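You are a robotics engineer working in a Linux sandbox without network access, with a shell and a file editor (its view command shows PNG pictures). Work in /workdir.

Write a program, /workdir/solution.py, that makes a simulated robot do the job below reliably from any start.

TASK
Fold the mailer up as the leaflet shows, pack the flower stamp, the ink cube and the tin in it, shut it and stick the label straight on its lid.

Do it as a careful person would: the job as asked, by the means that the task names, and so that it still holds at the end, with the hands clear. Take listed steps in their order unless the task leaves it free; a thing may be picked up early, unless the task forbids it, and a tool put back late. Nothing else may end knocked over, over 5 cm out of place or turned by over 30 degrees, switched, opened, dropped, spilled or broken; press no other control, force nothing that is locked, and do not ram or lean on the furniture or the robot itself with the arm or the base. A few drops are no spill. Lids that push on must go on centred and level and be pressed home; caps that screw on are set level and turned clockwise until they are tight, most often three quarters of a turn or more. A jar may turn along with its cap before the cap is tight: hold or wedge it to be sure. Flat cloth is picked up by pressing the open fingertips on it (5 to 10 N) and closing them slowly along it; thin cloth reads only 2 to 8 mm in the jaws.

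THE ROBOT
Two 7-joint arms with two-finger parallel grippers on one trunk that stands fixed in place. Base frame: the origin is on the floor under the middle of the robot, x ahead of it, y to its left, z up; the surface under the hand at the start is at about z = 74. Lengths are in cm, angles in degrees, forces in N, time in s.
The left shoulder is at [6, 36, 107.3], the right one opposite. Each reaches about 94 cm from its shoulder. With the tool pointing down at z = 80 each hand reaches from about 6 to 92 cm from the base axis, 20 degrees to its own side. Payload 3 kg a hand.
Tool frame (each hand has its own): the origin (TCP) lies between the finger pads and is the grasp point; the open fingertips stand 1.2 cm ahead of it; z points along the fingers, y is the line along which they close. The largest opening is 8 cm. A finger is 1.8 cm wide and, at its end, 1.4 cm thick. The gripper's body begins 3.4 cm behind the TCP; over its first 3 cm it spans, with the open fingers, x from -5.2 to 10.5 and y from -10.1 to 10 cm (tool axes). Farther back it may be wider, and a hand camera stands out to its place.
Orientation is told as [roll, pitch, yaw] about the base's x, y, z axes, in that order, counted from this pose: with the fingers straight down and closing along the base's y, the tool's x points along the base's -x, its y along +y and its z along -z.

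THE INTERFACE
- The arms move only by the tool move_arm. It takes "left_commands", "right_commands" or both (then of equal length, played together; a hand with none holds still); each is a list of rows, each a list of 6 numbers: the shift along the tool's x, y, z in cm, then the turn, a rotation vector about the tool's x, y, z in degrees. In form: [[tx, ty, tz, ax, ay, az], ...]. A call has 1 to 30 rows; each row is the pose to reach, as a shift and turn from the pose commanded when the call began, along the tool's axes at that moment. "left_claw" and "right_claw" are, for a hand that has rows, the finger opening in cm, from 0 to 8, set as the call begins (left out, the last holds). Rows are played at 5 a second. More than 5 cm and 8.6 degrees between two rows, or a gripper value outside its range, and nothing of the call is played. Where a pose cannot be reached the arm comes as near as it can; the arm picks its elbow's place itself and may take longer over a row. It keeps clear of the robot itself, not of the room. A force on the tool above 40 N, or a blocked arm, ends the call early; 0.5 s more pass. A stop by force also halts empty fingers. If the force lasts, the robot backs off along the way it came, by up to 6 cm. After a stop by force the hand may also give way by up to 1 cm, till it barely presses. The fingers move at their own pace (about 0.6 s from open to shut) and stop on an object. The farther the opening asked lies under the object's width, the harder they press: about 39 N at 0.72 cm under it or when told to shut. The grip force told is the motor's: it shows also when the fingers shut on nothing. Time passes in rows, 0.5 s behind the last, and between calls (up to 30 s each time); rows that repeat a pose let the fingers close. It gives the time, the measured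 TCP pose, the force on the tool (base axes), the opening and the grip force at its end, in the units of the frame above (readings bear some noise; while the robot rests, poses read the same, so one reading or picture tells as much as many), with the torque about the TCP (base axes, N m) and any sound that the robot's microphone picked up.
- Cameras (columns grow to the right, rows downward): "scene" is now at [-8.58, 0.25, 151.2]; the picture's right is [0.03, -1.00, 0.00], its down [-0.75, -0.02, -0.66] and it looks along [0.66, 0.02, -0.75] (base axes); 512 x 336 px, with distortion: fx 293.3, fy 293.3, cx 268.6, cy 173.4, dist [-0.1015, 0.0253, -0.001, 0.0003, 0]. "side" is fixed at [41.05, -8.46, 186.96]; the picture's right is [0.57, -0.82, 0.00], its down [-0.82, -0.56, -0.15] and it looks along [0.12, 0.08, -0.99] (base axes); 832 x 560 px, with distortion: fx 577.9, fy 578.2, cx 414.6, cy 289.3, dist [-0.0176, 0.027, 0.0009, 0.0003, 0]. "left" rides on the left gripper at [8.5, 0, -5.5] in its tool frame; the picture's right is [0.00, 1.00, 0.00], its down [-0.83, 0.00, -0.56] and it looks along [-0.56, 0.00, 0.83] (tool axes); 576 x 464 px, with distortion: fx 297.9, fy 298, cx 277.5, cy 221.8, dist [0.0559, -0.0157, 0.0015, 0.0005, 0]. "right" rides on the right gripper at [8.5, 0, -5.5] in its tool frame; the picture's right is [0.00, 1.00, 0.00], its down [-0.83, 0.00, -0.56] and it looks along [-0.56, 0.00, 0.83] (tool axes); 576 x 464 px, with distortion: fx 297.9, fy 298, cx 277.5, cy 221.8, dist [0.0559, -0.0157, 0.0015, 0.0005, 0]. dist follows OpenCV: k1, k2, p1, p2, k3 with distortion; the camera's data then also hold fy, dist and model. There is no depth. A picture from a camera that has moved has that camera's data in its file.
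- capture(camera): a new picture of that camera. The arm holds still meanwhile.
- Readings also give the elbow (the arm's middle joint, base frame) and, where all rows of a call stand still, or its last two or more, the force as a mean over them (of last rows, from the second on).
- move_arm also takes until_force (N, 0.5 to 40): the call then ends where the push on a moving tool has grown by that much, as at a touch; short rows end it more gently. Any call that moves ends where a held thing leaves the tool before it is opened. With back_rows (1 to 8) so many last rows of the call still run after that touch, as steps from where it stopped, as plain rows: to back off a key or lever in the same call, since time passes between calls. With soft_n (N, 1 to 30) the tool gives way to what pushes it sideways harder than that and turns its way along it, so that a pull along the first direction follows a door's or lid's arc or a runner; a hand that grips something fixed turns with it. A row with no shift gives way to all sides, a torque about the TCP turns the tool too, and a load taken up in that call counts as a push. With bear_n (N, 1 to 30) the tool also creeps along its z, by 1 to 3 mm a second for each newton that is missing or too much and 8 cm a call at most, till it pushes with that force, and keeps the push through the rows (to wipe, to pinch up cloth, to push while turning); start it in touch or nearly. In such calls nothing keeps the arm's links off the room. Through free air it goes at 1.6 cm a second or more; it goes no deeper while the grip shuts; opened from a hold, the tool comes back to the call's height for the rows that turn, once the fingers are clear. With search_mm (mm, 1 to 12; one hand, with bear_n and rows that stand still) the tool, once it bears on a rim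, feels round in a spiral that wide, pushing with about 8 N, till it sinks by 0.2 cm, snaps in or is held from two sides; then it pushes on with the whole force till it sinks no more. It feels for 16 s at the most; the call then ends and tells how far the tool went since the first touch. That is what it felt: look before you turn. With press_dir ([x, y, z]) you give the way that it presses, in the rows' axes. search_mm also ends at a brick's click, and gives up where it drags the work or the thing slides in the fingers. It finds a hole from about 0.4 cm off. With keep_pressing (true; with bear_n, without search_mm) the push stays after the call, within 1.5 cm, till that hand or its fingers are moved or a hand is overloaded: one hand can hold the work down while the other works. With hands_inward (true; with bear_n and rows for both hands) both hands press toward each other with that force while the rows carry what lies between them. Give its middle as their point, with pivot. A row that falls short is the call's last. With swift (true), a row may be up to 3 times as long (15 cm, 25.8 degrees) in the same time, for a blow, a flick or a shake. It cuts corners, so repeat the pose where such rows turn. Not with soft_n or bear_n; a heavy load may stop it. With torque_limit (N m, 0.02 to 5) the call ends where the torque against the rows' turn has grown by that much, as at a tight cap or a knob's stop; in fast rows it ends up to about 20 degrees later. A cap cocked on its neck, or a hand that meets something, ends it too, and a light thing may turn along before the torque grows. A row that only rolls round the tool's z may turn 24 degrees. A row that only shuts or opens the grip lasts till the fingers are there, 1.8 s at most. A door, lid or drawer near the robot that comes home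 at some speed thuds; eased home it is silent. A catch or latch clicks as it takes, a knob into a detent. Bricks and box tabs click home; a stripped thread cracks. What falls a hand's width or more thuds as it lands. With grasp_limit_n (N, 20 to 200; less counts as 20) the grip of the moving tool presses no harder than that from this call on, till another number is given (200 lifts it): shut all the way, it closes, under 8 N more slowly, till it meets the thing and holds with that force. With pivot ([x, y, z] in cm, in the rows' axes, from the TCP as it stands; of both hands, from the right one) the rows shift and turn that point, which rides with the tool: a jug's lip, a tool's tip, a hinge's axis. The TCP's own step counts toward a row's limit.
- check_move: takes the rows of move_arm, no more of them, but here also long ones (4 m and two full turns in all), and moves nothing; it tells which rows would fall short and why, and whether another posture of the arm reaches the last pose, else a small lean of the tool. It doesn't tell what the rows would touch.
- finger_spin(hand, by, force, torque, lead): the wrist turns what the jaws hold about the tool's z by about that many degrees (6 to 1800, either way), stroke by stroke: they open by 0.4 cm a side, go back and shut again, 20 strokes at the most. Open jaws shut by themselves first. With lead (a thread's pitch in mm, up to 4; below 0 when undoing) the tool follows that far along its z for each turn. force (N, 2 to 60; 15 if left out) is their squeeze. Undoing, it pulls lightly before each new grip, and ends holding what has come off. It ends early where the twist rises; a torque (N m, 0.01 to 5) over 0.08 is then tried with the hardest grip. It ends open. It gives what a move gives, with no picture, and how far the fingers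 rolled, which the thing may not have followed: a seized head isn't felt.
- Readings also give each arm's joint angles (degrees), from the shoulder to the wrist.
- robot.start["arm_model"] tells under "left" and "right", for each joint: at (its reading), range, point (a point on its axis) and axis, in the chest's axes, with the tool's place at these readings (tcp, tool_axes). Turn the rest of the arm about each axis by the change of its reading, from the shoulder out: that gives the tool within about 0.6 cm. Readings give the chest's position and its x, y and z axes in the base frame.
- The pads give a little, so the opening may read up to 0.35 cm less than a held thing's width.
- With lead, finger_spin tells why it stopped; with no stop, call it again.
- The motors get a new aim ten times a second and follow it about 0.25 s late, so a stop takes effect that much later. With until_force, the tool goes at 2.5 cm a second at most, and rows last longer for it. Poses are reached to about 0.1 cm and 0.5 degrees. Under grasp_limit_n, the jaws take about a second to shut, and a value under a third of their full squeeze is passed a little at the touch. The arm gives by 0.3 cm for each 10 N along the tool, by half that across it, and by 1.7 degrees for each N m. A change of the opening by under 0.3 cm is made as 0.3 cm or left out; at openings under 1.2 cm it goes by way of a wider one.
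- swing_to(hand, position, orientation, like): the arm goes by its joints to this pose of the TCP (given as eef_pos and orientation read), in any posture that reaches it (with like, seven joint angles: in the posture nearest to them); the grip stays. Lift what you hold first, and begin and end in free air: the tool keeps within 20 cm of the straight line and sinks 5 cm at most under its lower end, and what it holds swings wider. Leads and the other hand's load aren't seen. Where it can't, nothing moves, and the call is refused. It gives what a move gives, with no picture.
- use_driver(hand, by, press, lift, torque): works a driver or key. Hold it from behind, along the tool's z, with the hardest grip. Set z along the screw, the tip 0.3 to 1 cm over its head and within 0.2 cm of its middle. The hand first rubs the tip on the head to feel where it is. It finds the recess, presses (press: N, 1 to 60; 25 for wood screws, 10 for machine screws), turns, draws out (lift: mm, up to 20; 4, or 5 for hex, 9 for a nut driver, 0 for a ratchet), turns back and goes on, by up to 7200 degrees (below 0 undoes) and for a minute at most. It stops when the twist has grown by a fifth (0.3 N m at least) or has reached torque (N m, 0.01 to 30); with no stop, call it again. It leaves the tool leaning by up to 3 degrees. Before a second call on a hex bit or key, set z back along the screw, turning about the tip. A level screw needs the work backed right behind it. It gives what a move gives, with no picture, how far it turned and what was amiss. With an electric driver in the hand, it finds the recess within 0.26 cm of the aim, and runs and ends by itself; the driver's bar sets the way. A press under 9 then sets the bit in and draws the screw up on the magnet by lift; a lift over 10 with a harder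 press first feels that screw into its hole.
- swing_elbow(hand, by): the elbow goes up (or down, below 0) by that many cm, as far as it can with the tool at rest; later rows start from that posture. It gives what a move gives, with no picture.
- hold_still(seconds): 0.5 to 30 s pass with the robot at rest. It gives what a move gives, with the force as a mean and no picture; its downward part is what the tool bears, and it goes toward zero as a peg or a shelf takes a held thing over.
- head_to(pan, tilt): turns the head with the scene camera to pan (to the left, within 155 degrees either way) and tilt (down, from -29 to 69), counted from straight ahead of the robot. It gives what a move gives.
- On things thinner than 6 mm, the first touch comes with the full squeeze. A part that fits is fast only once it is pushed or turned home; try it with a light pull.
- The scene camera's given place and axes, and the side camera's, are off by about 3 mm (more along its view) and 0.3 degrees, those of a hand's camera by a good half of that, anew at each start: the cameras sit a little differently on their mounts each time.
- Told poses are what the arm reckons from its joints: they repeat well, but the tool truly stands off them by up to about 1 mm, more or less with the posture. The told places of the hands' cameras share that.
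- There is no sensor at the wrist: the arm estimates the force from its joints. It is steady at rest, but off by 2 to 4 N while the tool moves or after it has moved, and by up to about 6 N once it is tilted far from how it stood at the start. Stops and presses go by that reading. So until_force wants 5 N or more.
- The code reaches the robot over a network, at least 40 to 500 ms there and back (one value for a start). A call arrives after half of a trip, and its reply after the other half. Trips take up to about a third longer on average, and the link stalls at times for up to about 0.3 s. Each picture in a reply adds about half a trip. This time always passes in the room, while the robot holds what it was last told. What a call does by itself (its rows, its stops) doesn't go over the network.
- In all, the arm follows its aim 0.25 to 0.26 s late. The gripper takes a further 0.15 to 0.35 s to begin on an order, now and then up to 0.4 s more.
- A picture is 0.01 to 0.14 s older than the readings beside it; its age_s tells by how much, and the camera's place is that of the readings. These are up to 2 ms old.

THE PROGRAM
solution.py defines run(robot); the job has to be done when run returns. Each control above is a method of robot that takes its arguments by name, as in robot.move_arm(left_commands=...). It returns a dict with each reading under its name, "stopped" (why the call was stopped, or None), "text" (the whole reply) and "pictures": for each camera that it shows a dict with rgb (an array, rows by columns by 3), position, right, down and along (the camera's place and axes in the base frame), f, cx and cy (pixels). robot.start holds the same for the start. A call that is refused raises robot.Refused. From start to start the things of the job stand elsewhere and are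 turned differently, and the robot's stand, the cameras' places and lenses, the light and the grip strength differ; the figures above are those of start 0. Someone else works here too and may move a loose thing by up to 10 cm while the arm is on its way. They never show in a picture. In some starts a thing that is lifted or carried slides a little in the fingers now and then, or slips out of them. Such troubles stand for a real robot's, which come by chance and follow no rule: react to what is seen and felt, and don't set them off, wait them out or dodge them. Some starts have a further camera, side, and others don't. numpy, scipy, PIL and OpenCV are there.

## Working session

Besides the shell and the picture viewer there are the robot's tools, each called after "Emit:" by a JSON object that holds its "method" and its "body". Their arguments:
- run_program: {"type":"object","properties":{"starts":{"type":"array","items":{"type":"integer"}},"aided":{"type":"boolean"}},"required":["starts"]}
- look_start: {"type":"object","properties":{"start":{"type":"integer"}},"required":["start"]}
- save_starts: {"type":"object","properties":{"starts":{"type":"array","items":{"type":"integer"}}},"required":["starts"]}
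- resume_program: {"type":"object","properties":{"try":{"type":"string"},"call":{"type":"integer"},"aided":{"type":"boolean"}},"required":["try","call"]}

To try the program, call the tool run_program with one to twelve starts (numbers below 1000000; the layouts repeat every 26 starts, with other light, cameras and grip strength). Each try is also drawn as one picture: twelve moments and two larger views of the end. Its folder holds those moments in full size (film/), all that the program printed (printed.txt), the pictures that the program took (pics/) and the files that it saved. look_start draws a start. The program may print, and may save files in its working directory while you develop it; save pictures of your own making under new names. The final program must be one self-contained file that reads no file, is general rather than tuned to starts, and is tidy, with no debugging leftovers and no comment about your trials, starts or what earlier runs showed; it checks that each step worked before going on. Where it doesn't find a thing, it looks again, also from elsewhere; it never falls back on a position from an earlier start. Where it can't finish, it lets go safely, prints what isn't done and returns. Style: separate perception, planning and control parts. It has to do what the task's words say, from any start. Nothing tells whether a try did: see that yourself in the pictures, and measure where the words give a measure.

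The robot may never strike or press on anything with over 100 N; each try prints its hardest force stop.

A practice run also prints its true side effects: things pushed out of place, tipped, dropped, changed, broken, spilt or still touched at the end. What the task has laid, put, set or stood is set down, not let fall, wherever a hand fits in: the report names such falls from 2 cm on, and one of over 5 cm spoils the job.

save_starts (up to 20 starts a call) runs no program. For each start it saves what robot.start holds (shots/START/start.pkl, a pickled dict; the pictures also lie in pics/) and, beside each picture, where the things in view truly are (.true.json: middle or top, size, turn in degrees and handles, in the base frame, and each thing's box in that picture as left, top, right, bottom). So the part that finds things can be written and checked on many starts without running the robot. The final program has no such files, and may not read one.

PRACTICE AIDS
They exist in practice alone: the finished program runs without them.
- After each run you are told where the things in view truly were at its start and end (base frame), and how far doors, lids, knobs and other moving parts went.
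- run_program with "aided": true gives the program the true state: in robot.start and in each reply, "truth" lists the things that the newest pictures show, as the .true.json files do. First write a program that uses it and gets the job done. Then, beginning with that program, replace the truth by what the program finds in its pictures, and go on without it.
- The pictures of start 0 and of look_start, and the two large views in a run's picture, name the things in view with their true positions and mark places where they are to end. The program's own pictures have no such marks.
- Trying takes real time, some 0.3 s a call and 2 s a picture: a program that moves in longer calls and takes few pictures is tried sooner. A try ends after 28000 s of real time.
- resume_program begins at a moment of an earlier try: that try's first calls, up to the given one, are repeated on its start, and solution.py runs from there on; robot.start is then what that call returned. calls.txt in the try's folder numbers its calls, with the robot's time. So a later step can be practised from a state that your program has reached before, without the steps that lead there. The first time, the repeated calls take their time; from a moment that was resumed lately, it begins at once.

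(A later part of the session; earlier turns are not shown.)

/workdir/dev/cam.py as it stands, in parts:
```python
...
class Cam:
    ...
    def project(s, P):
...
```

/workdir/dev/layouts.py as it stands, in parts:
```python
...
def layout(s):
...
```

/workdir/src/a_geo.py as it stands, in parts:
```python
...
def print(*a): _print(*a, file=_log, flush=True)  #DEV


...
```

```bash
cd /workdir && cat src/e_job.py
```

```text
# ---------------------------------------------------------------------------
# Planning: the steps of the job, in the blank's frame
# ---------------------------------------------------------------------------

SIDE = {'left': -1.0, 'right': 1.0}         # along the blank's x, as it lies for the work
EAR_OPENING = 6.0
GOAL = (43, -5); GOAL2 = (43, 2)  #DEV
ITEMS = {'tin': (4.4, (0.0, 1.45)), 'ink cube': (3.4, (-3.1, -2.6)), 'flower stamp': (5.0, (2.2, -2.6))}
CREASE_TIME = 6.0                           # a fold sets while it is held


def ear_push(hand, wall, angle):
    """A finger behind an ear that is folded by `angle`. At the back the hand leans past the lid's wing.
    The finger first slides toward the crease: else it tips the wall over till the ear's edge jams on the flap."""
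    s, name = SIDE[hand], f'{hand} {wall} ear'

    def along(*values):
        return np.interp(angle, [-16, 0, 25, 50, 70, 95, 125, 150], values)

    if wall == 'back':
        skew, radius = along(93, 93, 86, 74, 62, 52, 38, 20), along(5.1, 5.1, 4.7, 4.3, 4.2, 4.2, 4.4, 4.6)
        outward, ahead = along(28, 28, 31, 33, 34, 34, 29, 14), along(-5, 1, 3, 0, -2, -3, -6, -10)
    else:
        skew, radius = along(-38, -36, -30, -24, -18, -12, -10, -10), along(4.4, 4.4, 3.8, 3.5, 3.8, 4.3, 4.6, 4.7)
        outward, ahead = along(6, 6, 8, 10, 10, 12, 14, 15), along(-6, -6, -6, -4, -2, 0, 2, 4)
    panel = panel_poses({wall: along(84, 84, 84, 84, 84, 84, 82, 79), name: angle})[name]
    point = panel @ vec(s * (EAR_X + radius), (1 if wall == 'back' else -1) * (DEPTH + 2.4), 0)
    pose = tool((*point[:2], 2.4), turn(Z, s * skew) @ -Y, (s * outward, ahead), at=(0, -s * EAR_OPENING / 2, TIP))
    inward = unit(panel.R[:, 2] * (1, 1, 0))
    return pose.shifted(-FINGER * abs(inward @ pose.R[:, 0]) * inward)


class Job(Dev):
    def __init__(self, robot):
        self.arms = Arms(robot)
        self.box = None
        self.angles = {'front': 60}

    def go(self, hand, *poses, **options):
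        return self.arms.go(hand, *[self.box @ pose for pose in poses], **options)

    def both(self, ways, claws=None, **options):
        return self.arms.move({hand: [self.box @ pose for pose in way] for hand, way in ways.items()}, claws, **options)

    def here(self, hand):
        return self.box.inverse() @ self.arms.aim[hand]

    def aside(self, hand, like):
        """A pose in free air on the hand's own side of the blank, turned as `like` is."""
        camera = turn(Z, lean_and_yaw(self.box.R @ like.R, hand)[1]) @ -X
        place = vec(np.clip(self.box.p[0], 48, 56), self.box.p[1] + 29 * OUTWARD[hand], self.box.p[2] + 22)
        return self.box.inverse() @ tool(place, camera)

    def look(self):
        if self.mock(): return
        self.box = self.true_box()

    def lift_edge(self, hand, on_edge, length, inward):
        """Lifts a flat panel by pushing on its edge, as a fingernail would, and tips it over its crease.
        on_edge(out, height) puts the fingertip that far from the crease and that high over the table."""
        floor = (self.box.inverse() @ self.arms.touch_down(hand)).p[2] - TIP
        self.go(hand, on_edge(length + 0.8, floor + 0.04))
        if not self.go(hand, on_edge(length - 1.0, floor + 0.04), step=0.1, until_force=6):
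            raise Trouble("a panel's edge was not felt")
        beyond = (self.here(hand).p - on_edge(length, 0).p) @ inward
        self.trace(f'edge beyond {beyond:.2f} floor {floor:.2f}', hand)  #DEV

        def lifted(angle):
            a = np.radians(angle)
            radius = length - np.interp(angle, [0, 20, 40, 70, 100, 130], [0.45, 0.45, 0.2, 0.05, 1.1, 1.3])
            return on_edge(radius * np.cos(a) - beyond, floor - 0.06 + radius * np.sin(a))

        clear = lifted(0).shifted(-0.6 * inward)
        self.go(hand, clear, clear, lifted(0), lifted(0), lifted(0), *[lifted(a) for a in steps(0, 36, 4)])
        self.trace('36', hand)  #DEV
        return lifted

    def lift_front(self):
        """Lifts the front wall off the table by its edge while the other hand holds the base down."""
        arms = self.arms
        worker = 'right' if self.box.R[1, 1] > -0.05 else 'left'
        holder = OTHER[worker]
        outward, ahead, _ = self.box.R.T @ (OUTWARD[worker] * Y)
        x = 5.0 * np.sign(outward) if abs(outward) > 0.5 else -3.0 * np.sign(self.box.R[0, 0])
        hold = standing(tool((x - 4.5 * outward, 3.4, 0), Y, (-14 * outward, 30), at=(FINGER, 0, TIP)), 0, CARD + 1)

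        def on_edge(out, height):
            lean = np.interp(out, [1.0, 4.0], [17, 0]) * vec(outward, min(1.3 * ahead, 0))
            pose = tool((x, -DEPTH - out, height), -Y, lean, at=(-FINGER, 0, TIP))
            return pose.shifted(-THICK * abs(np.sin(np.radians(lean[0]))) * Z)

        start = on_edge(FRONT + 0.8, 1.0)
        self.trace('to front')  #DEV
        self.both({worker: [self.aside(worker, start)], holder: [self.aside(holder, hold)]}, {worker: 0, holder: 0})
        self.both({worker: [start.shifted(vec(0, -2, 13)), start], holder: [hold.shifted(12 * Z), hold]})
        arms.press_down(holder, 27)
        lifted = self.lift_edge(worker, on_edge, FRONT, Y)
        self.go(worker, *[lifted(a) for a in steps(36, 72, 4)])
        self.trace('72', worker)  #DEV
        self.go(worker, *[lifted(a) for a in steps(72, 104, 8)])
        arms.wait(3)
        self.trace('front over', worker)  #DEV
        self.go(worker, lifted(104).shifted(-7 * Y), start.shifted(vec(0, -1, 14)), self.aside(worker, start), step=3)
        self.let_go(holder)
        self.trace('front up')  #DEV

    def front_grip(self, hand, x=5.0, lean=0.0):
        """The pose that pinches the front wall and holds it upright."""
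        s = SIDE[hand]
        return tool((s * x, -DEPTH, HEIGHT - 1.2), s * X, (s * lean, 0))

    def take_front(self, hand, grip):
        """Closes the jaws round the front wall where it leans, which draws the blank under the hand."""
        ahead = -3.8 / np.tan(np.radians(self.angles['front'])) * Y
        over = grip.shifted(ahead)
        self.go(hand, over.backed(9), over.backed(4), claw=6)
        self.go(hand, over.backed(-0.6), step=2)
        self.go(hand, over.backed(-0.6), over.backed(-0.6), over.backed(-0.4), over, over, claw=0)
        self.box = self.box @ Pose(ahead)

    def place_blank(self):
        goal = flat_pose(*GOAL, 74, -90)
        grip = self.front_grip('right', 5.0, 18)
        self.trace('to pinch')  #DEV
        self.go('right', self.aside('right', grip))
        self.take_front('right', grip)
        self.trace('pinched', 'right')  #DEV
        a, b = self.box, goal
        swing = wrapped(b.yaw - a.yaw)
        frames = [flat_pose(*(a.p + (b.p - a.p) * u), a.yaw + swing * u) for u in steps(0, 1, 0.1)]
        self.arms.go('right', *[frame @ grip.shifted(0.3 * Z) for frame in frames], goal @ grip, step=2.5, swing=6)
        self.box = goal
        self.trace('placed')  #DEV
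        self.crease_back(grip)

    def crease_back(self, grip):
        """Carries the base up and over the back wall, which the other hand holds down."""
        arms = self.arms
        press = standing(tool((-9.0, 11.5, 0), Y, (-3, 33), at=(FINGER, 0, TIP)), 0, CARD + 1)
        self.go('left', self.aside('left', press), press.shifted(14 * Z), press, claw=0)
        arms.press_down('left', 12)
        self.trace('pressed')  #DEV

        def carried(base, wall):
            return grip.turned(FRONT_CREASE, X, 90 - wall).turned(BACK_CREASE, X, -base)

        way = [carried(a, 90 - 0.7 * a) for a in steps(0, 114, 7)]
        self.go('right', *way[:7], step=2.5)
        self.trace('half', 'right')  #DEV
        self.go('right', *way[7:], step=2.5)
        arms.wait(CREASE_TIME)
        self.trace('over', 'right')  #DEV
        self.snap('scene', 'over')  #DEV
        self.go('right', *way[-2:-6:-1], step=2.5)
        arms.lift_off('left')
        self.go('left', press.shifted(vec(-2, 2, 3)), press.shifted(vec(-18, 3, 14)), self.aside('left', press))
        self.trace('unpressed')  #DEV
        self.go('right', *way[-6::-1], grip, step=2.5)
        self.trace('down')  #DEV
        self.go('right', *[grip.shifted(-d * Y) for d in (0, 0.3, 0.7, 1.0, 1.0)], claw=7)
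        grip = grip.shifted(-Y)
        self.trace('open')  #DEV
        self.go('right', grip.backed(5), grip.backed(5).shifted(vec(3, 0, 5)))
        self.trace('free')  #DEV

    def hold_flap(self, hand):
        """Holds the blank by the flat side flap on the hand's side."""
        s = SIDE[hand]
        hold = standing(tool((s * 18.5, -1.0, 0), s * X, (s * 12, 0), at=(FINGER, 0, TIP)), 5.5, CARD + 1)
        self.go(hand, self.aside(hand, hold), hold.shifted(12 * Z), hold, claw=5.5)
        self.arms.press_down(hand, 27)

    def let_go(self, hand):
        self.arms.lift_off(hand)
        self.go(hand, self.here(hand).shifted(10 * Z), self.aside(hand, self.here(hand)))

    def deep_front(self):
        """Overfolds the front wall so that it springs back to upright. Open jaws keep the hand off the back wall."""
        def push(angle, opening):
            a = np.radians(angle)
            radius, under = np.interp(angle, [70, 100], [FRONT, 5.0]), np.interp(angle, [70, 100], [1.1, 0])
            return tool((4.0, -DEPTH - radius * np.cos(a), radius * np.sin(a) - under + CARD), X, (10, 0),
                        at=(0, -opening / 2 - THICK, TIP))

        start = push(25, 0).shifted(-0.7 * Y)
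        self.trace('to deep front')  #DEV
        self.go('right', start.shifted(9 * Z), start, claw=0)
        self.go('right', *[push(a, 0) for a in steps(25, 75, 9)], step=1.5)
        self.go('right', *[push(75, w) for w in (2, 5, 8, 8)], claw=8)
        self.go('right', *[push(a, 8) for a in steps(75, 146, 9)], step=1.5)
        self.arms.wait(CREASE_TIME)
        self.trace('deep front', 'right')  #DEV
        away = push(100, 8).shifted(-2 * Y)
        self.go('right', *[push(a, 8) for a in steps(146, 100, 12)], away, away.shifted(9 * Z), step=2.5)
        self.trace('front done')  #DEV

    def deep_back(self):
        def push(angle):
            point = on_panel({'back': angle}, 'back', 3.0, DEPTH + 5.3, -CARD / 2)
            return tool(point, Y, (0, np.interp(angle, [86, 148], [48, 5])), at=(-FINGER, 0, TIP))

        def behind_tuck(angle):
            a = np.radians(angle)
            return tool((3.0, DEPTH + 23.4 * np.cos(a), 23.4 * np.sin(a) - 2.6), Y, (0, np.interp(angle, [55, 85], [0, 48])),
                        at=(-FINGER, 0, TIP))

        start = behind_tuck(34).shifted(Y)
        self.trace('to deep back')  #DEV
        self.go('right', self.aside('right', start).shifted(4 * Z), start.shifted(vec(8, -2, 15)), start.shifted(12 * Z), start, claw=0)
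        self.go('right', *[behind_tuck(a) for a in steps(34, 85, 6)], step=3)
        self.trace('behind', 'right')  #DEV
        self.go('right', push(84), step=2)
        self.trace('B88', 'right')  #DEV
        self.go('right', *[push(a) for a in steps(88, 120, 8)], step=1.2)
        self.trace('B120', 'right')  #DEV
        self.go('right', *[push(a) for a in steps(120, 148, 7)], step=1.2)
        self.arms.wait(CREASE_TIME)
        self.trace('deep back', 'right')  #DEV
        self.snap('scene', 'deep')  #DEV
        self.go('right', *[push(a) for a in steps(148, 88, 10)], push(88).shifted(1.5 * Y), step=1.5)
        self.trace('back done')  #DEV
        self.go('right', behind_tuck(80).shifted(1.5 * Y), behind_tuck(55), behind_tuck(55).shifted(vec(2, 0, 11)),
                behind_tuck(55).shifted(vec(20, -5, 12)), self.aside('right', start))
        self.trace('away')  #DEV
        self.snap('scene', 'walls')  #DEV

    def crease_ear(self, hand, wall, first):
        self.trace(f'at {wall} ear', hand)  #DEV
        self.go(hand, *[ear_push(hand, wall, a) for a in steps(first, 60, 7)], step=1.5)
        self.trace(f'60 {wall} ear', hand)  #DEV
        self.go(hand, *[ear_push(hand, wall, a) for a in steps(60, 153, 11)], step=1.5)
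        self.arms.wait(CREASE_TIME)
        self.trace(f'deep {wall} ear', hand)  #DEV
        self.go(hand, *[ear_push(hand, wall, a) for a in steps(153, 66, 14)], step=1.5)
        self.trace(f'{wall} ear back', hand)  #DEV

    def fold_ears(self, hand):
        s = SIDE[hand]
        start = ear_push(hand, 'back', -16)
        self.go(hand, self.aside(hand, start), start.shifted(vec(s * 4, -1, 11)), start.shifted(vec(s * 3, 0, 4)), claw=EAR_OPENING)
        self.go(hand, start, step=2)
        self.crease_ear(hand, 'back', -16)
        start = ear_push(hand, 'front', -16)
        self.go(hand, self.here(hand).shifted(vec(s * 2, -1, 5)), self.here(hand).shifted(vec(s * 2, -6, 8)),
                start.shifted(8 * Z), start)
        self.crease_ear(hand, 'front', -16)
        self.go(hand, self.here(hand).shifted(vec(0, -1, 7)))
        self.trace('ears done')  #DEV
        self.snap('scene', hand + '_ears')  #DEV

    def behind_wing(self, hand, angle):
        s = SIDE[hand]
        point = on_panel({'back': angle}, f'{hand} wing', s * 11.8, 19.5, -CARD / 2)
        return tool(point, s * X, (s * 35, 0), at=(0, -s * 4.0, TIP))

    def push_back_wall(self, hand):
        """Pushes the back wall upright by the lid's wing."""
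        s, start = SIDE[hand], self.behind_wing(hand, 62)
        self.go(hand, start.shifted(vec(s * 5, -3, 2)), start.shifted(s * 4 * X), start, claw=8)
        self.go(hand, *[self.behind_wing(hand, a) for a in (80, 93, 93)], step=1.2)

    def leave_back_wall(self, hand):
        self.go(hand, self.behind_wing(hand, 80), self.behind_wing(hand, 80).shifted(SIDE[hand] * 5 * X), step=2)
        self.trace('back righted', hand)  #DEV

    def right_front_wall(self, hand):
        s = SIDE[hand]

        def behind(ahead, height=4.2):
            return tool((s * 7.0, -DEPTH + ahead, height), -Y, at=(-FINGER, -s * EAR_OPENING / 2, TIP))

        self.go(hand, behind(-3.5, 9), behind(-3.5), claw=EAR_OPENING)
        self.go(hand, behind(0.1), behind(0.1), behind(0.1), behind(-1.5), step=1.2)
        self.go(hand, behind(-1.5, 10))
        self.trace('front righted', hand)  #DEV

    def wall_finger(self, hand, out, height, opening=0.0, lean=0.0, across=THICK):
        """Jaws across a side wall, with the corner of the fingertips that lies `across` inward of the
        inner pad at that distance from the middle and that height."""
        s = SIDE[hand]
        return tool((s * out, -1.0, height), -Y, (s * lean, 0), at=(0, s * (opening / 2 + across), TIP))

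    def lift_flap(self, hand):
        """Lifts a side flap's inner wall off the table by its edge and creases it."""
        s, length = SIDE[hand], 6.3

        def on_edge(out, height):
            return self.wall_finger(hand, FLAP_EDGE - length + out, height)

        start = on_edge(length + 0.8, 1.0)
        self.go(hand, start.shifted(12 * Z), start, claw=0)
        lifted = self.lift_edge(hand, on_edge, length, -s * X)
        self.trace('holder', OTHER[hand])  #DEV
        self.go(hand, *[lifted(a) for a in steps(36, 72, 4)], *[lifted(a) for a in steps(72, 128, 8)])
        self.arms.wait(1.5)
        self.trace('over', hand)  #DEV
        self.go(hand, lifted(128).shifted(s * 3 * X + 0.5 * Z), lifted(128).shifted(s * 5 * X + 4.5 * Z), step=2.5)
        self.trace('inner up', hand)  #DEV

    def raise_side(self, hand):
        """Pinches the inner wall and draws the outer wall up by it."""
        s = SIDE[hand]

        def inner_wall(outer, total):
            return panel_poses({f'{hand} outer': outer, f'{hand} top': 6, f'{hand} inner': total - outer - 6})[f'{hand} inner']

        grip = tool(inner_wall(4, 90) @ vec(s * (FLAP_EDGE - 1.2), -1.0, CARD / 2), -Y)

        def carried(outer):
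            return inner_wall(outer, 90 + 0.2 * (outer - 4)) @ inner_wall(4, 90).inverse() @ grip

        over = grip.shifted(s * 1.2 * X)
        self.go(hand, over.backed(4.5), over.backed(4.5), claw=7)
        self.go(hand, over, step=2)
        self.go(hand, over, grip.shifted(s * 0.4 * X), grip, grip, grip, grip, claw=0, grasp_limit_n=20)
        self.trace('pinched', hand)  #DEV
        self.go(hand, *[carried(a) for a in steps(4, 30, 4)])
        self.trace('30', hand)  #DEV
        self.go(hand, *[carried(a) for a in steps(30, 60, 6)])
        self.trace('60', hand)  #DEV
        self.go(hand, *[carried(a) for a in steps(60, 88, 6)])
        self.arms.wait(2)
        self.trace('88', hand)  #DEV
        self.go(hand, carried(88), carried(88), carried(88), claw=4.8, grasp_limit_n=200)
        self.trace('opened', hand)  #DEV
        self.go(hand, self.wall_finger(hand, 6.5, 14, 4.8), self.wall_finger(hand, 13.5, 13.5, 4.8, 20), step=2.5)
        self.trace('free', hand)  #DEV

    def roll_side(self, hand):
        """One finger holds the outer wall up, the other folds the inner wall down; then they squeeze both."""
        def behind(out, height, opening, lean):
            return self.wall_finger(hand, out + CARD / 2, height, opening, lean, -opening)

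        def raised(angle):
            a = np.radians(angle)
            return behind(WIDTH + 5.3 * np.cos(a), 5.3 * np.sin(a), 5.0, 40)

        self.go(hand, behind(20, 9, 5.0, 40), behind(17, 3.9, 5.0, 40), claw=5.0, step=3)
        self.go(hand, raised(45), step=1)
        self.trace('raised 45', hand)  #DEV
        self.go(hand, *[raised(a) for a in steps(45, 90, 8)])
        self.trace('raised 90', hand)  #DEV
        self.go(hand, behind(WIDTH, 5.0, 5.0, 0), swing=4)
        self.trace('upright', hand)  #DEV
        self.go(hand, behind(WIDTH, 3.8, 5.0, 0), step=0.4)
        self.trace('down', hand)  #DEV
        for opening, height in ((4.0, 3.2), (3.2, 2.8), (2.4, 2.55), (1.6, 2.4), (0.9, 2.4)):
            self.go(hand, behind(WIDTH, height, opening, 0), claw=opening)
        self.trace('rolled', hand)  #DEV
        self.go(hand, behind(WIDTH, 1.85, 0.9, 0), step=0.1)
        self.latch_side(hand)

    def latch_side(self, hand):
        """With the double wall between the fingers, rocks the hand till the tabs drop into their slots."""
        arms, clicks = self.arms, self.arms.clicks
        arms.bear(hand, 20, 6)
        self.trace('pressed', hand)  #DEV
        for rock in (6, 8, 10):
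            arms.bear(hand, 12, 6)
            for degrees, swing in ((rock, 0.4), (-rock, 1.5)):
                pose = self.here(hand)
                self.go(hand, pose.turned(pose @ vec(0, 0, -PALM), Y, -SIDE[hand] * degrees), swing=swing, bear_n=12)
                self.trace(f'rocked {degrees}', hand)  #DEV
            arms.bear(hand, 12, 8, claw=0, grasp_limit_n=20)
            self.trace('squeezed', hand)  #DEV
            if arms.clicks - clicks >= 2:
                break
            arms.bear(hand, 12, 5, claw=0.9)
        self.go(hand, *[self.here(hand)] * 3, claw=3, grasp_limit_n=200)
        arms.lift_off(hand)
        self.go(hand, self.here(hand).shifted(6 * Z))
        self.trace('released', hand)  #DEV

    def hold_wall(self, hand):
        """Holds the box by pressing on the top of a finished side wall, the hand turned clear of the lid's wing."""
        s, point = SIDE[hand], vec(SIDE[hand] * WIDTH, -2.5, SIDE_TOP + 1)
        hold = tool(point, s * X, (s * 42, 0), at=(0.1, 0, TIP))
        hold = hold.turned(point, hold.R[:, 2], s * 22).shifted(0.25 * Z)
        self.go(hand, hold.shifted(vec(s * 3, -3, 7)), hold, claw=0)
        self.arms.press_down(hand, 24)
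        self.trace('wall held', hand)  #DEV

    def leave_wall(self, hand):
        self.arms.lift_off(hand)
        self.go(hand, self.here(hand).shifted(vec(SIDE[hand] * 4, -3, 5)), self.aside(hand, self.here(hand)))

    def slide_box(self, hand, goal):
        """Draws the box to a new place by its finished side wall."""
        grip = self.wall_finger(hand, WIDTH - 0.235, 4.6, across=0)
        self.go(hand, grip.shifted(5 * Z), grip, claw=4)
        self.go(hand, grip, grip, grip, claw=0)
        self.trace('wall taken', hand)  #DEV
        self.arms.go(hand, goal @ grip.shifted(0.1 * Z), goal @ grip, step=2, swing=4)
        self.box = goal
        self.go(hand, grip, grip, grip, claw=4)
        self.go(hand, grip.shifted(6 * Z))
        self.trace('slid', hand)  #DEV

    def fold_wing(self, hand):
        """Sweeps a wing of the upright lid inward from the side, far enough to spring back square."""
        s = SIDE[hand]

        def push(angle):
            a = np.radians(angle)
            give = np.interp(angle, [0, 20, 50, 90, 120, 150], [0, 0.8, 0.6, 0, -0.4, -1.0])
            radius = np.interp(angle, [0, 60, 90, 120], [4.3, 4.3, 4.6, 4.3])
            point = vec(s * (WING_X + radius * np.cos(a)), DEPTH - radius * np.sin(a) - give, HEIGHT + 5.5)
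            return tool(point, -Y, (s * 75, 0), at=(FINGER * np.interp(angle, [70, 110], [1, -1]), -s * THICK, TIP))

        start = push(-25)
        self.trace('to wing', hand)  #DEV
        self.go(hand, self.aside(hand, start), start.shifted(vec(s * 5, -2, 8)), start.shifted(s * 4 * X), start, claw=0)
        for a0, a1 in ((-25, 20), (20, 50), (50, 90), (90, 120), (120, 155)):  #DEV
            self.go(hand, *[push(a) for a in steps(a0, a1, 8)], step=1.5)
            self.trace(f'wing {a1}', hand)  #DEV
        self.arms.wait(CREASE_TIME)
        self.go(hand, *[push(a) for a in steps(155, 85, 14)], push(85).shifted(s * 3 * X), step=1.5)
        self.go(hand, push(85).shifted(vec(s * 6, -2, 7)), self.aside(hand, start))
        self.trace('wing done', hand)  #DEV

    def shut_lid(self, hand):
        """Lowers the lid by its tuck flap, folds that over the front wall, lifts its tip inside and presses the lid home."""
        s = SIDE[hand]

        def on_tuck(lid, tuck):
            point = on_panel({'back': 90, 'lid': lid, 'tuck': tuck}, 'tuck', s * 4.5, 23.51 + 4.0, -CARD / 2)
            return tool(point, -Y, at=(FINGER * np.interp(lid + tuck, [80, 100], [1, -1]), 0, TIP))

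        def on_lid(lid):
            return tool(on_panel({'back': 90, 'lid': lid}, 'lid', s * 3.0, 22.3, -CARD / 2), -Y, at=(FINGER, 0, TIP))

        def way(*folds):
            return [on_tuck(*fold) for fold in folds]

        start = on_tuck(-18, 0)
        self.trace('to lid', hand)  #DEV
        self.go(hand, self.aside(hand, start), start.shifted(vec(s * 14, -3, 7)), start.shifted(7 * Z), start, claw=0)
        for a0, a1 in ((-18, 25), (25, 45), (45, 90)):  #DEV
            self.go(hand, *[on_tuck(a, 2) for a in steps(a0, a1, 5)])
            self.trace(f'lid {a1}', hand)  #DEV
        self.go(hand, *way((90, 10), (90, 25), (89, 41), (88, 57), (86, 72)), step=0.6)
        self.arms.wait(3)
        self.trace('tuck 72', hand)  #DEV
        self.go(hand, *way((75, 84), (63, 96), (55, 105), (50, 120)), step=0.7)
        self.trace('tuck up', hand)  #DEV
        self.go(hand, *way((52, 123), (60, 116), (67, 109)), step=0.7)
        self.trace('tuck in', hand)  #DEV
        inside = on_tuck(67, 109)
        self.go(hand, inside.shifted(-2 * Y), inside.shifted(vec(0, -2, 8)), on_lid(67).shifted(3 * Z), step=2)
        self.trace('let go', hand)  #DEV
        self.go(hand, *[on_lid(a) for a in steps(62, 86, 3)])
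        self.arms.bear(hand, 15, 10)
        self.trace('pressed', hand)  #DEV
        self.arms.lift_off(hand)
        self.arms.wait(5)
        self.trace('shut', hand)  #DEV

    def pack(self, name):
        """Takes a thing by its top and sets it into the box, as low as the walls let the hand come."""
        arms, item = self.arms, self.true_item(name)
        width, place = ITEMS[name]
        cameras = [turn(Z, item.yaw + 90 + a) @ X for a in ((0, 180) if name == 'flower stamp' else (0, 90, 180, 270))]
        grip = tool(item.p - 1.2 * Z, max(cameras, key=lambda camera: camera @ vec(-0.8, 0.6, 0)), at=(0, 0, TIP))
        self.trace('to ' + name)  #DEV
        arms.go('left', grip.shifted(10 * Z), claw=min(width + 2.4, 8))
        self.trace('hover')  #DEV
        moved = self.true_item(name).p - item.p; grip = grip.shifted(moved)  #DEV
        arms.go('left', grip.shifted(8 * Z), grip.shifted(2 * Z), grip, step=2)
        arms.go('left', *[grip] * 3, claw=0)
        self.trace('gripped', 'left')  #DEV
        low = tool((*place, 1.95), -Y, (0, -9 if place[1] > 0 else 0), at=(0, 0, TIP))
        over = low.shifted(vec(0, -0.8, 6.5))
        arms.go('left', grip.shifted((self.box.p[2] + over.p[2] - grip.p[2]) * Z), self.box @ over, step=3)
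        self.trace('over', 'left')  #DEV
        self.go('left', low.shifted(2 * Z), step=2)
        self.trace('low+2', 'left')  #DEV
        self.go('left', low, step=0.5, until_force=6)
        self.trace('lowered', 'left')  #DEV
        self.go('left', *[self.here('left')] * 3, claw=arms.opening('left') + 0.9)
        self.trace('opened', 'left')  #DEV
        self.go('left', low.shifted(3 * Z), over.shifted(2 * Z), step=3)
        self.trace('packed', 'left')  #DEV

    def first_half(self):  #DEV
        self.hold_flap('left'); self.deep_front(); self.deep_back(); self.let_go('left')  #DEV

    def side(self, hand):  #DEV
        self.lift_flap(hand); self.raise_side(hand); self.roll_side(hand)  #DEV

    def left_half(self):  #DEV
        self.hold_flap('right'); self.fold_ears('left'); self.push_back_wall('left'); self.leave_back_wall('left'); self.right_front_wall('left'); self.look(); self.side('left'); self.let_go('right')  #DEV

    def move_over(self):  #DEV
        self.slide_box('left', flat_pose(*GOAL2, 74, -90)); self.hold_wall('left')  #DEV

    def right_half(self):  #DEV
        self.fold_ears('right'); self.look(); self.side('right'); self.go('right', self.here('right').shifted(vec(8, -3, 4)), self.aside('right', self.here('right'))); self.leave_wall('left')  #DEV

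    def pack_all(self):  #DEV
        self.items = list(ITEMS)  #DEV
        for name in ITEMS: self.pack(name)  #DEV
        self.items = 0  #DEV

    def wings(self):  #DEV
        self.hold_wall('left'); self.fold_wing('right'); self.leave_wall('left'); self.look(); self.hold_wall('right'); self.fold_wing('left')  #DEV
```

View /workdir/start0/pics/000_scene.png

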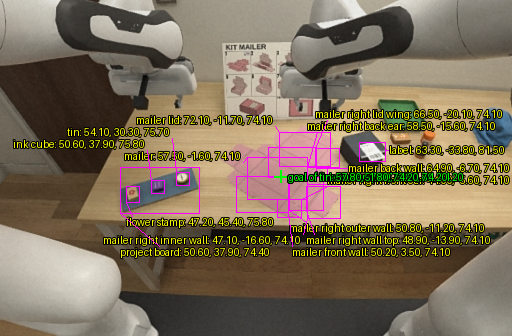

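```bash
cd /workdir && cat dev/cam.py dev/layouts.py dev/mock.py dev/runmock.py dev/grid.py dev/sweep.py; cat L; ls shots/0 shots/0/pics; python3 dev/layouts.py
```

```text
import numpy as np, cv2
class Cam:
    def __init__(s, pic):
        s.rgb = pic['rgb']; s.p = np.array(pic['position'], float)
        M = np.column_stack([pic['right'], pic['down'], pic['along']]).astype(float)
        U, _, Vt = np.linalg.svd(M); s.R = U @ Vt
        s.K = np.array([[pic['f'], 0, pic['cx']], [0, pic.get('fy', pic['f']), pic['cy']], [0, 0, 1.0]])
        s.d = np.array(pic.get('dist', np.zeros(5)), float)
    def project(s, P):
        P = np.asarray(P, float); q = (P - s.p) @ s.R
        z = np.maximum(q[..., 2], 1e-3); x = q[..., 0] / z; y = q[..., 1] / z
        r2 = x * x + y * y; k1, k2, p1, p2, k3 = s.d
        g = 1 + r2 * (k1 + r2 * (k2 + r2 * k3))
        u = x * g + 2 * p1 * x * y + p2 * (r2 + 2 * x * x); v = y * g + p1 * (r2 + 2 * y * y) + 2 * p2 * x * y
        uv = np.stack([s.K[0, 0] * u + s.K[0, 2], s.K[1, 1] * v + s.K[1, 2]], -1)
        uv[(r2 > 2.2) | (q[..., 2] < 0.1)] = -1e4
        return uv
    def rays(s, uv):
        n = cv2.undistortPoints(np.asarray(uv, float).reshape(-1, 1, 2), s.K, s.d).reshape(-1, 2)
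        return np.column_stack([n, np.ones(len(n))]) @ s.R.T
    def on_z(s, uv, z):
        d = s.rays(uv); return s.p + d * ((z - s.p[2]) / d[:, 2])[:, None]
    def ortho(s, origin, ex, ey, xr, yr, res):
        xs = np.arange(xr[0], xr[1], res); ys = np.arange(yr[1], yr[0], -res)
        P = np.asarray(origin, float) + xs[None, :, None] * np.asarray(ex, float) + ys[:, None, None] * np.asarray(ey, float)
        uv = s.project(P).astype(np.float32)
        return cv2.remap(s.rgb, uv[..., 0], uv[..., 1], cv2.INTER_CUBIC)
import json,glob,numpy as np,pickle
def layout(s):
    T={}
    for f in glob.glob(f'/workdir/shots/{s}/pics/*.true.json'):
        for t in json.load(open(f))['things']: T[t['name']]=t
    if 'label feeder' not in T and 'label' in T:
        l=T['label']; a=np.radians(l['yaw']+90); T['label feeder']=dict(centre=[l['centre'][0]+4.25*np.cos(a),l['centre'][1]+4.25*np.sin(a),77.75],yaw=l['yaw'],size=[12,11.8,7.5])
    if 'project board' not in T and 'ink cube' in T and 'tin' in T:
        T['project board']=dict(centre=[*T['ink cube']['centre'][:2],74.45],yaw=T['tin']['yaw'],size=[10,25,0.9])
    return T
"""kinematic stand-in for the robot: reach, arm against arm, hands against the room"""
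import sys, os, numpy as np
sys.path.insert(0, '/workdir/dev')
from layouts import layout
from chk import Kin, hand_world, _S, cKDTree, Rot, poly_dist
import pickle
D = np.diag([-1., 1, -1])
def boxdist(P, t, top):
    a = np.radians(t['yaw']); q = (P[:, :2] - t['centre'][:2]) @ np.array([[np.cos(a), -np.sin(a)], [np.sin(a), np.cos(a)]])
    d = np.column_stack([np.abs(q) - np.array(t['size'][:2]) / 2, P[:, 2] - top])
    return np.linalg.norm(np.maximum(d, 0), axis=1) + np.minimum(d.max(1), 0)
class Mock:
    class Refused(Exception): pass
    def __init__(s, n):
        s.start = pickle.load(open(f'/workdir/shots/{n}/start.pkl', 'rb')); s.T = layout(n); s.t = 0; s.tag = ''; s.worst = {}; s.panels = None
        s.K = {h: Kin(s.start['arm_model'][h]) for h in ('left', 'right')}; s.q = {h: s.K[h].at.copy() for h in s.K}
        s.P = {h: (np.array(s.start[h + '_eef_pos']), Rot.from_euler('xyz', s.start[h + '_orientation'], degrees=True).as_matrix() @ D) for h in s.K}
        s.w = {h: 8.0 for h in s.K}; s.cache = {}
    def note(s, what, v):
        k = (s.tag, what); s.worst[k] = min(s.worst.get(k, 1e9), v)
    def read(s, **kw):
        r = dict(t=round(s.t, 1), text='t:', stopped=None, pictures={}); r.update(kw)
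        for h, (p, R) in s.P.items():
            r.update({h + '_eef_pos': p.tolist(), h + '_orientation': Rot.from_matrix(R @ D).as_euler('xyz', degrees=True).tolist(), h + '_gripper_width': max(s.w[h], 0.16), h + '_wrist_force': [0, 0, 0], h + '_torque': [0, 0, 0], h + '_finger_force': 25, h + '_joint angles': s.q[h].tolist()})
        return r
    def check(s, moved):
        for h in s.K:
            if h in moved or h not in s.cache:
                s.q[h], e = s.K[h].ik(*s.P[h], s.q[h], it=14)
                s.note(h[0] + '.reach', -e + 3 if e > 0.3 else 9); m = np.minimum(s.q[h] - s.K[h].rng[:, 0], s.K[h].rng[:, 1] - s.q[h]); s.note(f'{h[0]}.j{m.argmin() + 1}', m.min() / 2)
                parts = hand_world(*s.P[h], round(s.w[h] * 2) / 2); A = np.vstack([v[::3] for v in parts.values()]); S = s.K[h].spheres(s.q[h]); s.cache[h] = (A, S, cKDTree(A))
                B = np.vstack([v for k, v in parts.items() if k != 'finger']); s.note(h[0] + '.table', B[:, 2].min() - 74 + 1); s.note(h[0] + '.tip', (parts['finger'][:, 2].min() - 74) * 10 + 3)
                for n, top in (('label feeder', 81.6), ('project board', 76.7)):
                    if n in s.T: s.note(h[0] + '.' + n.split()[1], min(boxdist(A, s.T[n], top).min(), (boxdist(S[:, :3], s.T[n], top) - S[:, 3]).min()))
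        (A, S, TA), (B, U, TB) = s.cache['left'], s.cache['right']
        s.note('arms', min((np.linalg.norm(S[:, None, :3] - U[None, :, :3], axis=2) - S[:, None, 3] - U[None, :, 3]).min(), (TA.query(U[:, :3])[0] - U[:, 3]).min(), (TB.query(S[:, :3])[0] - S[:, 3]).min()))
        s.note('hands', TA.query(B, distance_upper_bound=4)[0].min() + 1)
    def move_arm(s, until_force=None, **kw):
        rows = {h: kw[h + '_commands'] for h in s.K if h + '_commands' in kw}; P0 = dict(s.P)
        for h in rows: s.w[h] = kw.get(h + '_claw', s.w[h])
        for k in range(len(next(iter(rows.values())))):
            for h in rows:
                r = np.array(rows[h][k]); p, R = P0[h]; new = (p + R @ r[:3], R @ Rot.from_rotvec(r[3:], degrees=True).as_matrix())
                assert np.linalg.norm(new[0] - s.P[h][0]) <= 5 and np.degrees(Rot.from_matrix(new[1].T @ s.P[h][1]).magnitude()) <= 8.6, (s.tag, 'row too long')
                s.P[h] = new; low = hand_world(*new, round(s.w[h] * 2) / 2)['finger'][:, 2].min()
                if until_force and low < 74.05:
                    s.P[h] = (new[0] + [0, 0, 74.05 - low], new[1]); s.check(rows); s.t += 1
                    return s.read(stopped='touch', text='t: as was asked')
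            s.t += 0.2; s.check(rows)
        s.t += 0.7
        return s.read(stopped='touch', text='t: as was asked') if until_force else s.read()
    def hold_still(s, seconds): s.t += seconds + 0.2; return s.read()
    def summary(s, lim=2.0):
        return '; '.join(f'{t}:{w} {v:.1f}' for (t, w), v in s.worst.items() if v < lim)
import sys, os; sys.path.insert(0, '/workdir/dev'); os.chdir('/workdir/tmp')
from mock import Mock
from multiprocessing import Pool
def one(n):
    g = {}; exec(open('/workdir/solution.py').read().replace("open('log.txt', 'w')", "__import__('sys').stdout"), g)
    m = Mock(n); g['run'](m); return f"{n} ({m.T['mailer']['yaw']:.0f}) t={m.t:.0f} " + m.summary(float(os.environ.get('LIM', 2)))
if __name__ == '__main__':
    for r in Pool(2).imap(one, [int(a) for a in sys.argv[1:]] or range(26)): print(r)
import sys, os; sys.path.insert(0, '/workdir/dev'); os.chdir('/workdir/tmp')
from mock import Mock
from multiprocessing import Pool
def one(a):
    c, stages = a
    g = {}; exec(open('/workdir/solution.py').read().replace("open('log.txt', 'w')", "__import__('sys').stdout"), g); g['GOAL'] = g['GOAL2'] = c; g['STAGES'] = stages
    m = Mock(25); m.T.pop('label feeder'); m.T.pop('project board'); m.T['mailer'] = dict(centre=[*c, 74], yaw=-90); g['run'](m)
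    W = {}
    for (t, w), v in m.worst.items():
        k = 'reach' if 'reach' in w else w
        if v < (2 if k == 'reach' else 0.8) and w[2:] not in ('table',) and w[2] != 'j': W.setdefault(w, []).append((v, t))
    return f"{c} " + '; '.join(f'{w} {min(v)[0]:.0f} ' + ','.join(t[:9] for _, t in v[:3]) for w, v in W.items())
if __name__ == '__main__':
    for r in Pool(2).imap(one, [(c, sys.argv[2:]) for c in eval(sys.argv[1])]): print(r)
"""height map of the hands' sweep in the blank's frame after it is placed"""
import sys, os; sys.path.insert(0, '/workdir/dev'); os.chdir('/workdir/tmp')
from mock import *; import cv2
class Rec(Mock):
    H = {}; on = False
    def check(s, moved):
        if s.tag == 'placed': s.on = 1
        if s.tag == 'slid': s.on = 2
        if not s.on or s.tag in ('wall taken', 'hover', 'gripped') or s.tag[:6] in ('to tin', 'to ink', 'to flo'): return
        B = s.job.box
        for h in moved:
            A = np.vstack(list(hand_world(*s.P[h], round(s.w[h] * 2) / 2).values())); A = (A - B.p) @ B.R; A = A[A[:, 2] < 9]
            M = s.H.setdefault((s.on, s.tag), np.full((100, 100), 99.)); ij = np.floor(A[:, :2] + 50).astype(int).clip(0, 99)
            np.minimum.at(M, (ij[:, 0], ij[:, 1]), A[:, 2])
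g = {}; exec(open('/workdir/solution.py').read().replace("open('log.txt', 'w')", "__import__('sys').stdout").replace("    job = Job(robot)\n", "    job = Job(robot); robot.job = job\n"), g)
m = Rec(25); g['run'](m); pickle.dump(m.H, open('sweep.pkl', 'wb'))
for G in (1, 2):
  for lim, sg in ((8.4, 1), (3.4, -1), (1.5, -1)):
    print('G', G, 'limit', lim, 'side', sg, end=': ')
    for Y in range(-17, 29, 3):
        best = max(((sg * (i - 50 + (sg > 0)), t[1][:10]) for t, M in m.H.items() if t[0] == G for i in range(100) if M[i, Y + 50:Y + 53].min() < lim), default=None)
        if best and best[0] > 12: print(f'Y{Y}:{best[0]} {best[1]}', end='; ')
    print()
#!/bin/bash
# show log of the latest run
d=$(ls -d /workdir/runs/* | tail -${1:-1} | head -1); echo $d $(date +%T); cat $d/log.txt | cut -c1-${2:-200}
shots/0:
pics
start.pkl

shots/0/pics:
000_left.json
000_left.png
000_left.true.json
000_right.json
000_right.png
000_right.true.json
000_scene.json
000_scene.png
000_scene.true.json
000_side.json
000_side.png
000_side.true.json
```

```bash
cd /workdir && python3 -c "
import sys; sys.path.insert(0,'dev')
from layouts import layout
T=layout(0)
for n,t in T.items():
    if not n.startswith('mailer ') : print(n,{k:v for k,v in t.items() if k not in('name','box')})
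print()
for s in range(26):
    T=layout(s); m=T['mailer']; l=T.get('label'); f=T.get('label feeder'); b=T.get('project board')
    r=lambda t: t and (round(t['centre'][0]),round(t['centre'][1]),round(t['yaw']))
    import pickle
    S=pickle.load(open(f'shots/{s}/start.pkl','rb'))
    print(s,'m',r(m),'lab',r(l),'feed',r(f),'board',r(b),'side' in S['pictures'], [n for n in T if not n.startswith('mailer') and n not in ('label','label feeder','project board','tin','ink cube','flower stamp')][:0])
"
```

```text
mailer {'centre': [57.5, -1.6, 74.1], 'size': [17.1, 11.7, 0.2], 'yaw': -125.0, 'tilt': 0, 'foot_top_z': [74.0, 74.2]}
flower stamp {'centre': [47.2, 45.4, 75.8], 'size': [5.0, 3.2, 1.8], 'yaw': 29.0, 'tilt': 0, 'foot_top_z': [74.9, 76.7]}
ink cube {'centre': [50.6, 37.9, 75.8], 'size': [3.4, 3.4, 1.8], 'yaw': 19.0, 'tilt': 0, 'foot_top_z': [74.9, 76.7]}
tin {'centre': [54.1, 30.3, 75.7], 'size': [4.4, 4.4, 1.7], 'yaw': 25.0, 'tilt': 0, 'foot_top_z': [74.9, 76.6]}
label {'centre': [63.3, -33.8, 81.5], 'size': [5.6, 8.0, 0.0], 'yaw': -69.0, 'tilt': 0, 'foot_top_z': [81.4, 81.6]}
project board {'centre': [50.6, 37.9, 74.4], 'size': [10.0, 25.0, 0.9], 'yaw': 25.0, 'tilt': 0, 'foot_top_z': [74.0, 74.9]}
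label feeder {'centre': [np.float64(67.2677168126131), np.float64(-32.27693621443247), 77.75], 'yaw': -69.0, 'size': [12, 11.8, 7.5]}

0 m (58, -2, -125) lab (63, -34, -69) feed (67, -32, -69) board (51, 38, 25) True []
1 m (61, -3, -19) lab (60, -28, -90) feed (64, -28, -90) board (60, 42, 34) True []
2 m (51, 3, -80) lab (61, -34, -73) feed (66, -32, -73) board (53, 35, 116) True []
3 m (60, -8, -177) lab (60, -48, -90) feed (64, -48, -90) board (54, 21, 47) True []
4 m (55, -10, -95) lab (62, -39, -98) feed (67, -39, -98) board (59, 27, 152) True []
5 m (55, -21, -13) lab (60, -49, -66) feed (64, -48, -66) board (55, 19, -115) True []
6 m (50, 0, -91) lab (63, -27, -63) feed (67, -25, -63) board (57, 40, -142) True []
7 m (41, 0, -105) lab (48, -30, -107) feed (52, -32, -107) board (48, 36, 42) True []
8 m (50, -3, -72) lab (58, -37, -94) feed (62, -38, -94) board (49, 24, 95) True []
9 m (43, 8, -64) lab (53, -29, -84) feed (57, -28, -84) board (44, 32, -77) True []
10 m (55, 5, -77) lab (66, -27, -113) feed (70, -28, -113) board (64, 37, -91) True []
11 m (44, -7, -127) lab (54, -50, -68) feed (58, -48, -68) board (61, 20, 106) True []
12 m (50, 4, 138) lab (53, -35, -59) feed (57, -33, -59) board (60, 28, 60) True []
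13 m (45, 12, -105) lab (54, -21, -111) feed (58, -23, -111) board (46, 43, 77) True []
14 m (45, -5, -59) lab (51, -37, -110) feed (55, -38, -110) board (47, 29, 110) True []
15 m (51, -3, -69) lab (65, -34, -74) feed (69, -33, -74) board (70, 32, -31) True []
16 m (41, 7, -102) lab (45, -25, -67) feed (49, -24, -67) board (44, 43, -12) True []
17 m (56, 12, -147) lab (65, -26, -105) feed (69, -27, -105) board (66, 42, 132) True []
18 m (48, 5, -96) lab (59, -28, -71) feed (63, -27, -71) board (57, 34, 123) True []
19 m (41, -3, -81) lab (45, -36, -74) feed (49, -35, -74) board (40, 28, -109) True []
20 m (44, -1, -26) lab (55, -30, -114) feed (59, -32, -114) board (51, 38, 127) True []
21 m (50, -4, -116) lab (56, -31, -108) feed (60, -33, -108) board (64, 29, -84) True []
22 m (56, -1, -118) lab (72, -40, -57) feed (76, -38, -57) board (56, 22, 86) True []
23 m (40, 1, -90) lab (49, -22, -106) feed (53, -23, -106) board (43, 42, -163) True []
24 m (54, -13, -32) lab (58, -40, -120) feed (61, -42, -120) board (44, 22, -179) True []
25 m (50, -4, -84) lab (55, -38, -76) feed (60, -38, -76) board (52, 33, -62) True []
```

```bash
cd /workdir && python3 -c "
import sys; sys.path.insert(0,'dev')
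from layouts import layout
from cam import Cam
import pickle, numpy as np, cv2
rows=[]
for s in (0,7,13,16,22,24):
    S=pickle.load(open(f'shots/{s}/start.pkl','rb')); T=layout(s); l=T['label']
    r=[]
    for c in ('scene','side','right'):
        C=Cam(S['pictures'][c]); uv=C.project(np.array([l['centre']]))[0]
        k={'scene':45,'side':70,'right':110}[c]
        im=cv2.getRectSubPix(C.rgb,(2*k,2*k),(float(uv[0]),float(uv[1]))) if uv[0]>-1000 else np.zeros((10,10,3),np.uint8)
        r.append(cv2.resize(im,(220,220),interpolation=cv2.INTER_CUBIC))
    rows.append(np.vstack(r))
cv2.imwrite('tmp/lab.png',np.hstack(rows)[...,::-1])
"; ls pics tmp | head -80
```

```text
pics:

tmp:
a.png
a.txt
b.png
b.txt
col.py
geo.py
h.py
lab.png
leaf.png
log.txt
m0.png
m1.png
m2.png
mk.py
mont.py
o.png
o.py
o1
o2
o3
o4
sum.py
sweep.pkl
t.py
t1.py
t2.py
t3.py
t4.py
tab.py
```

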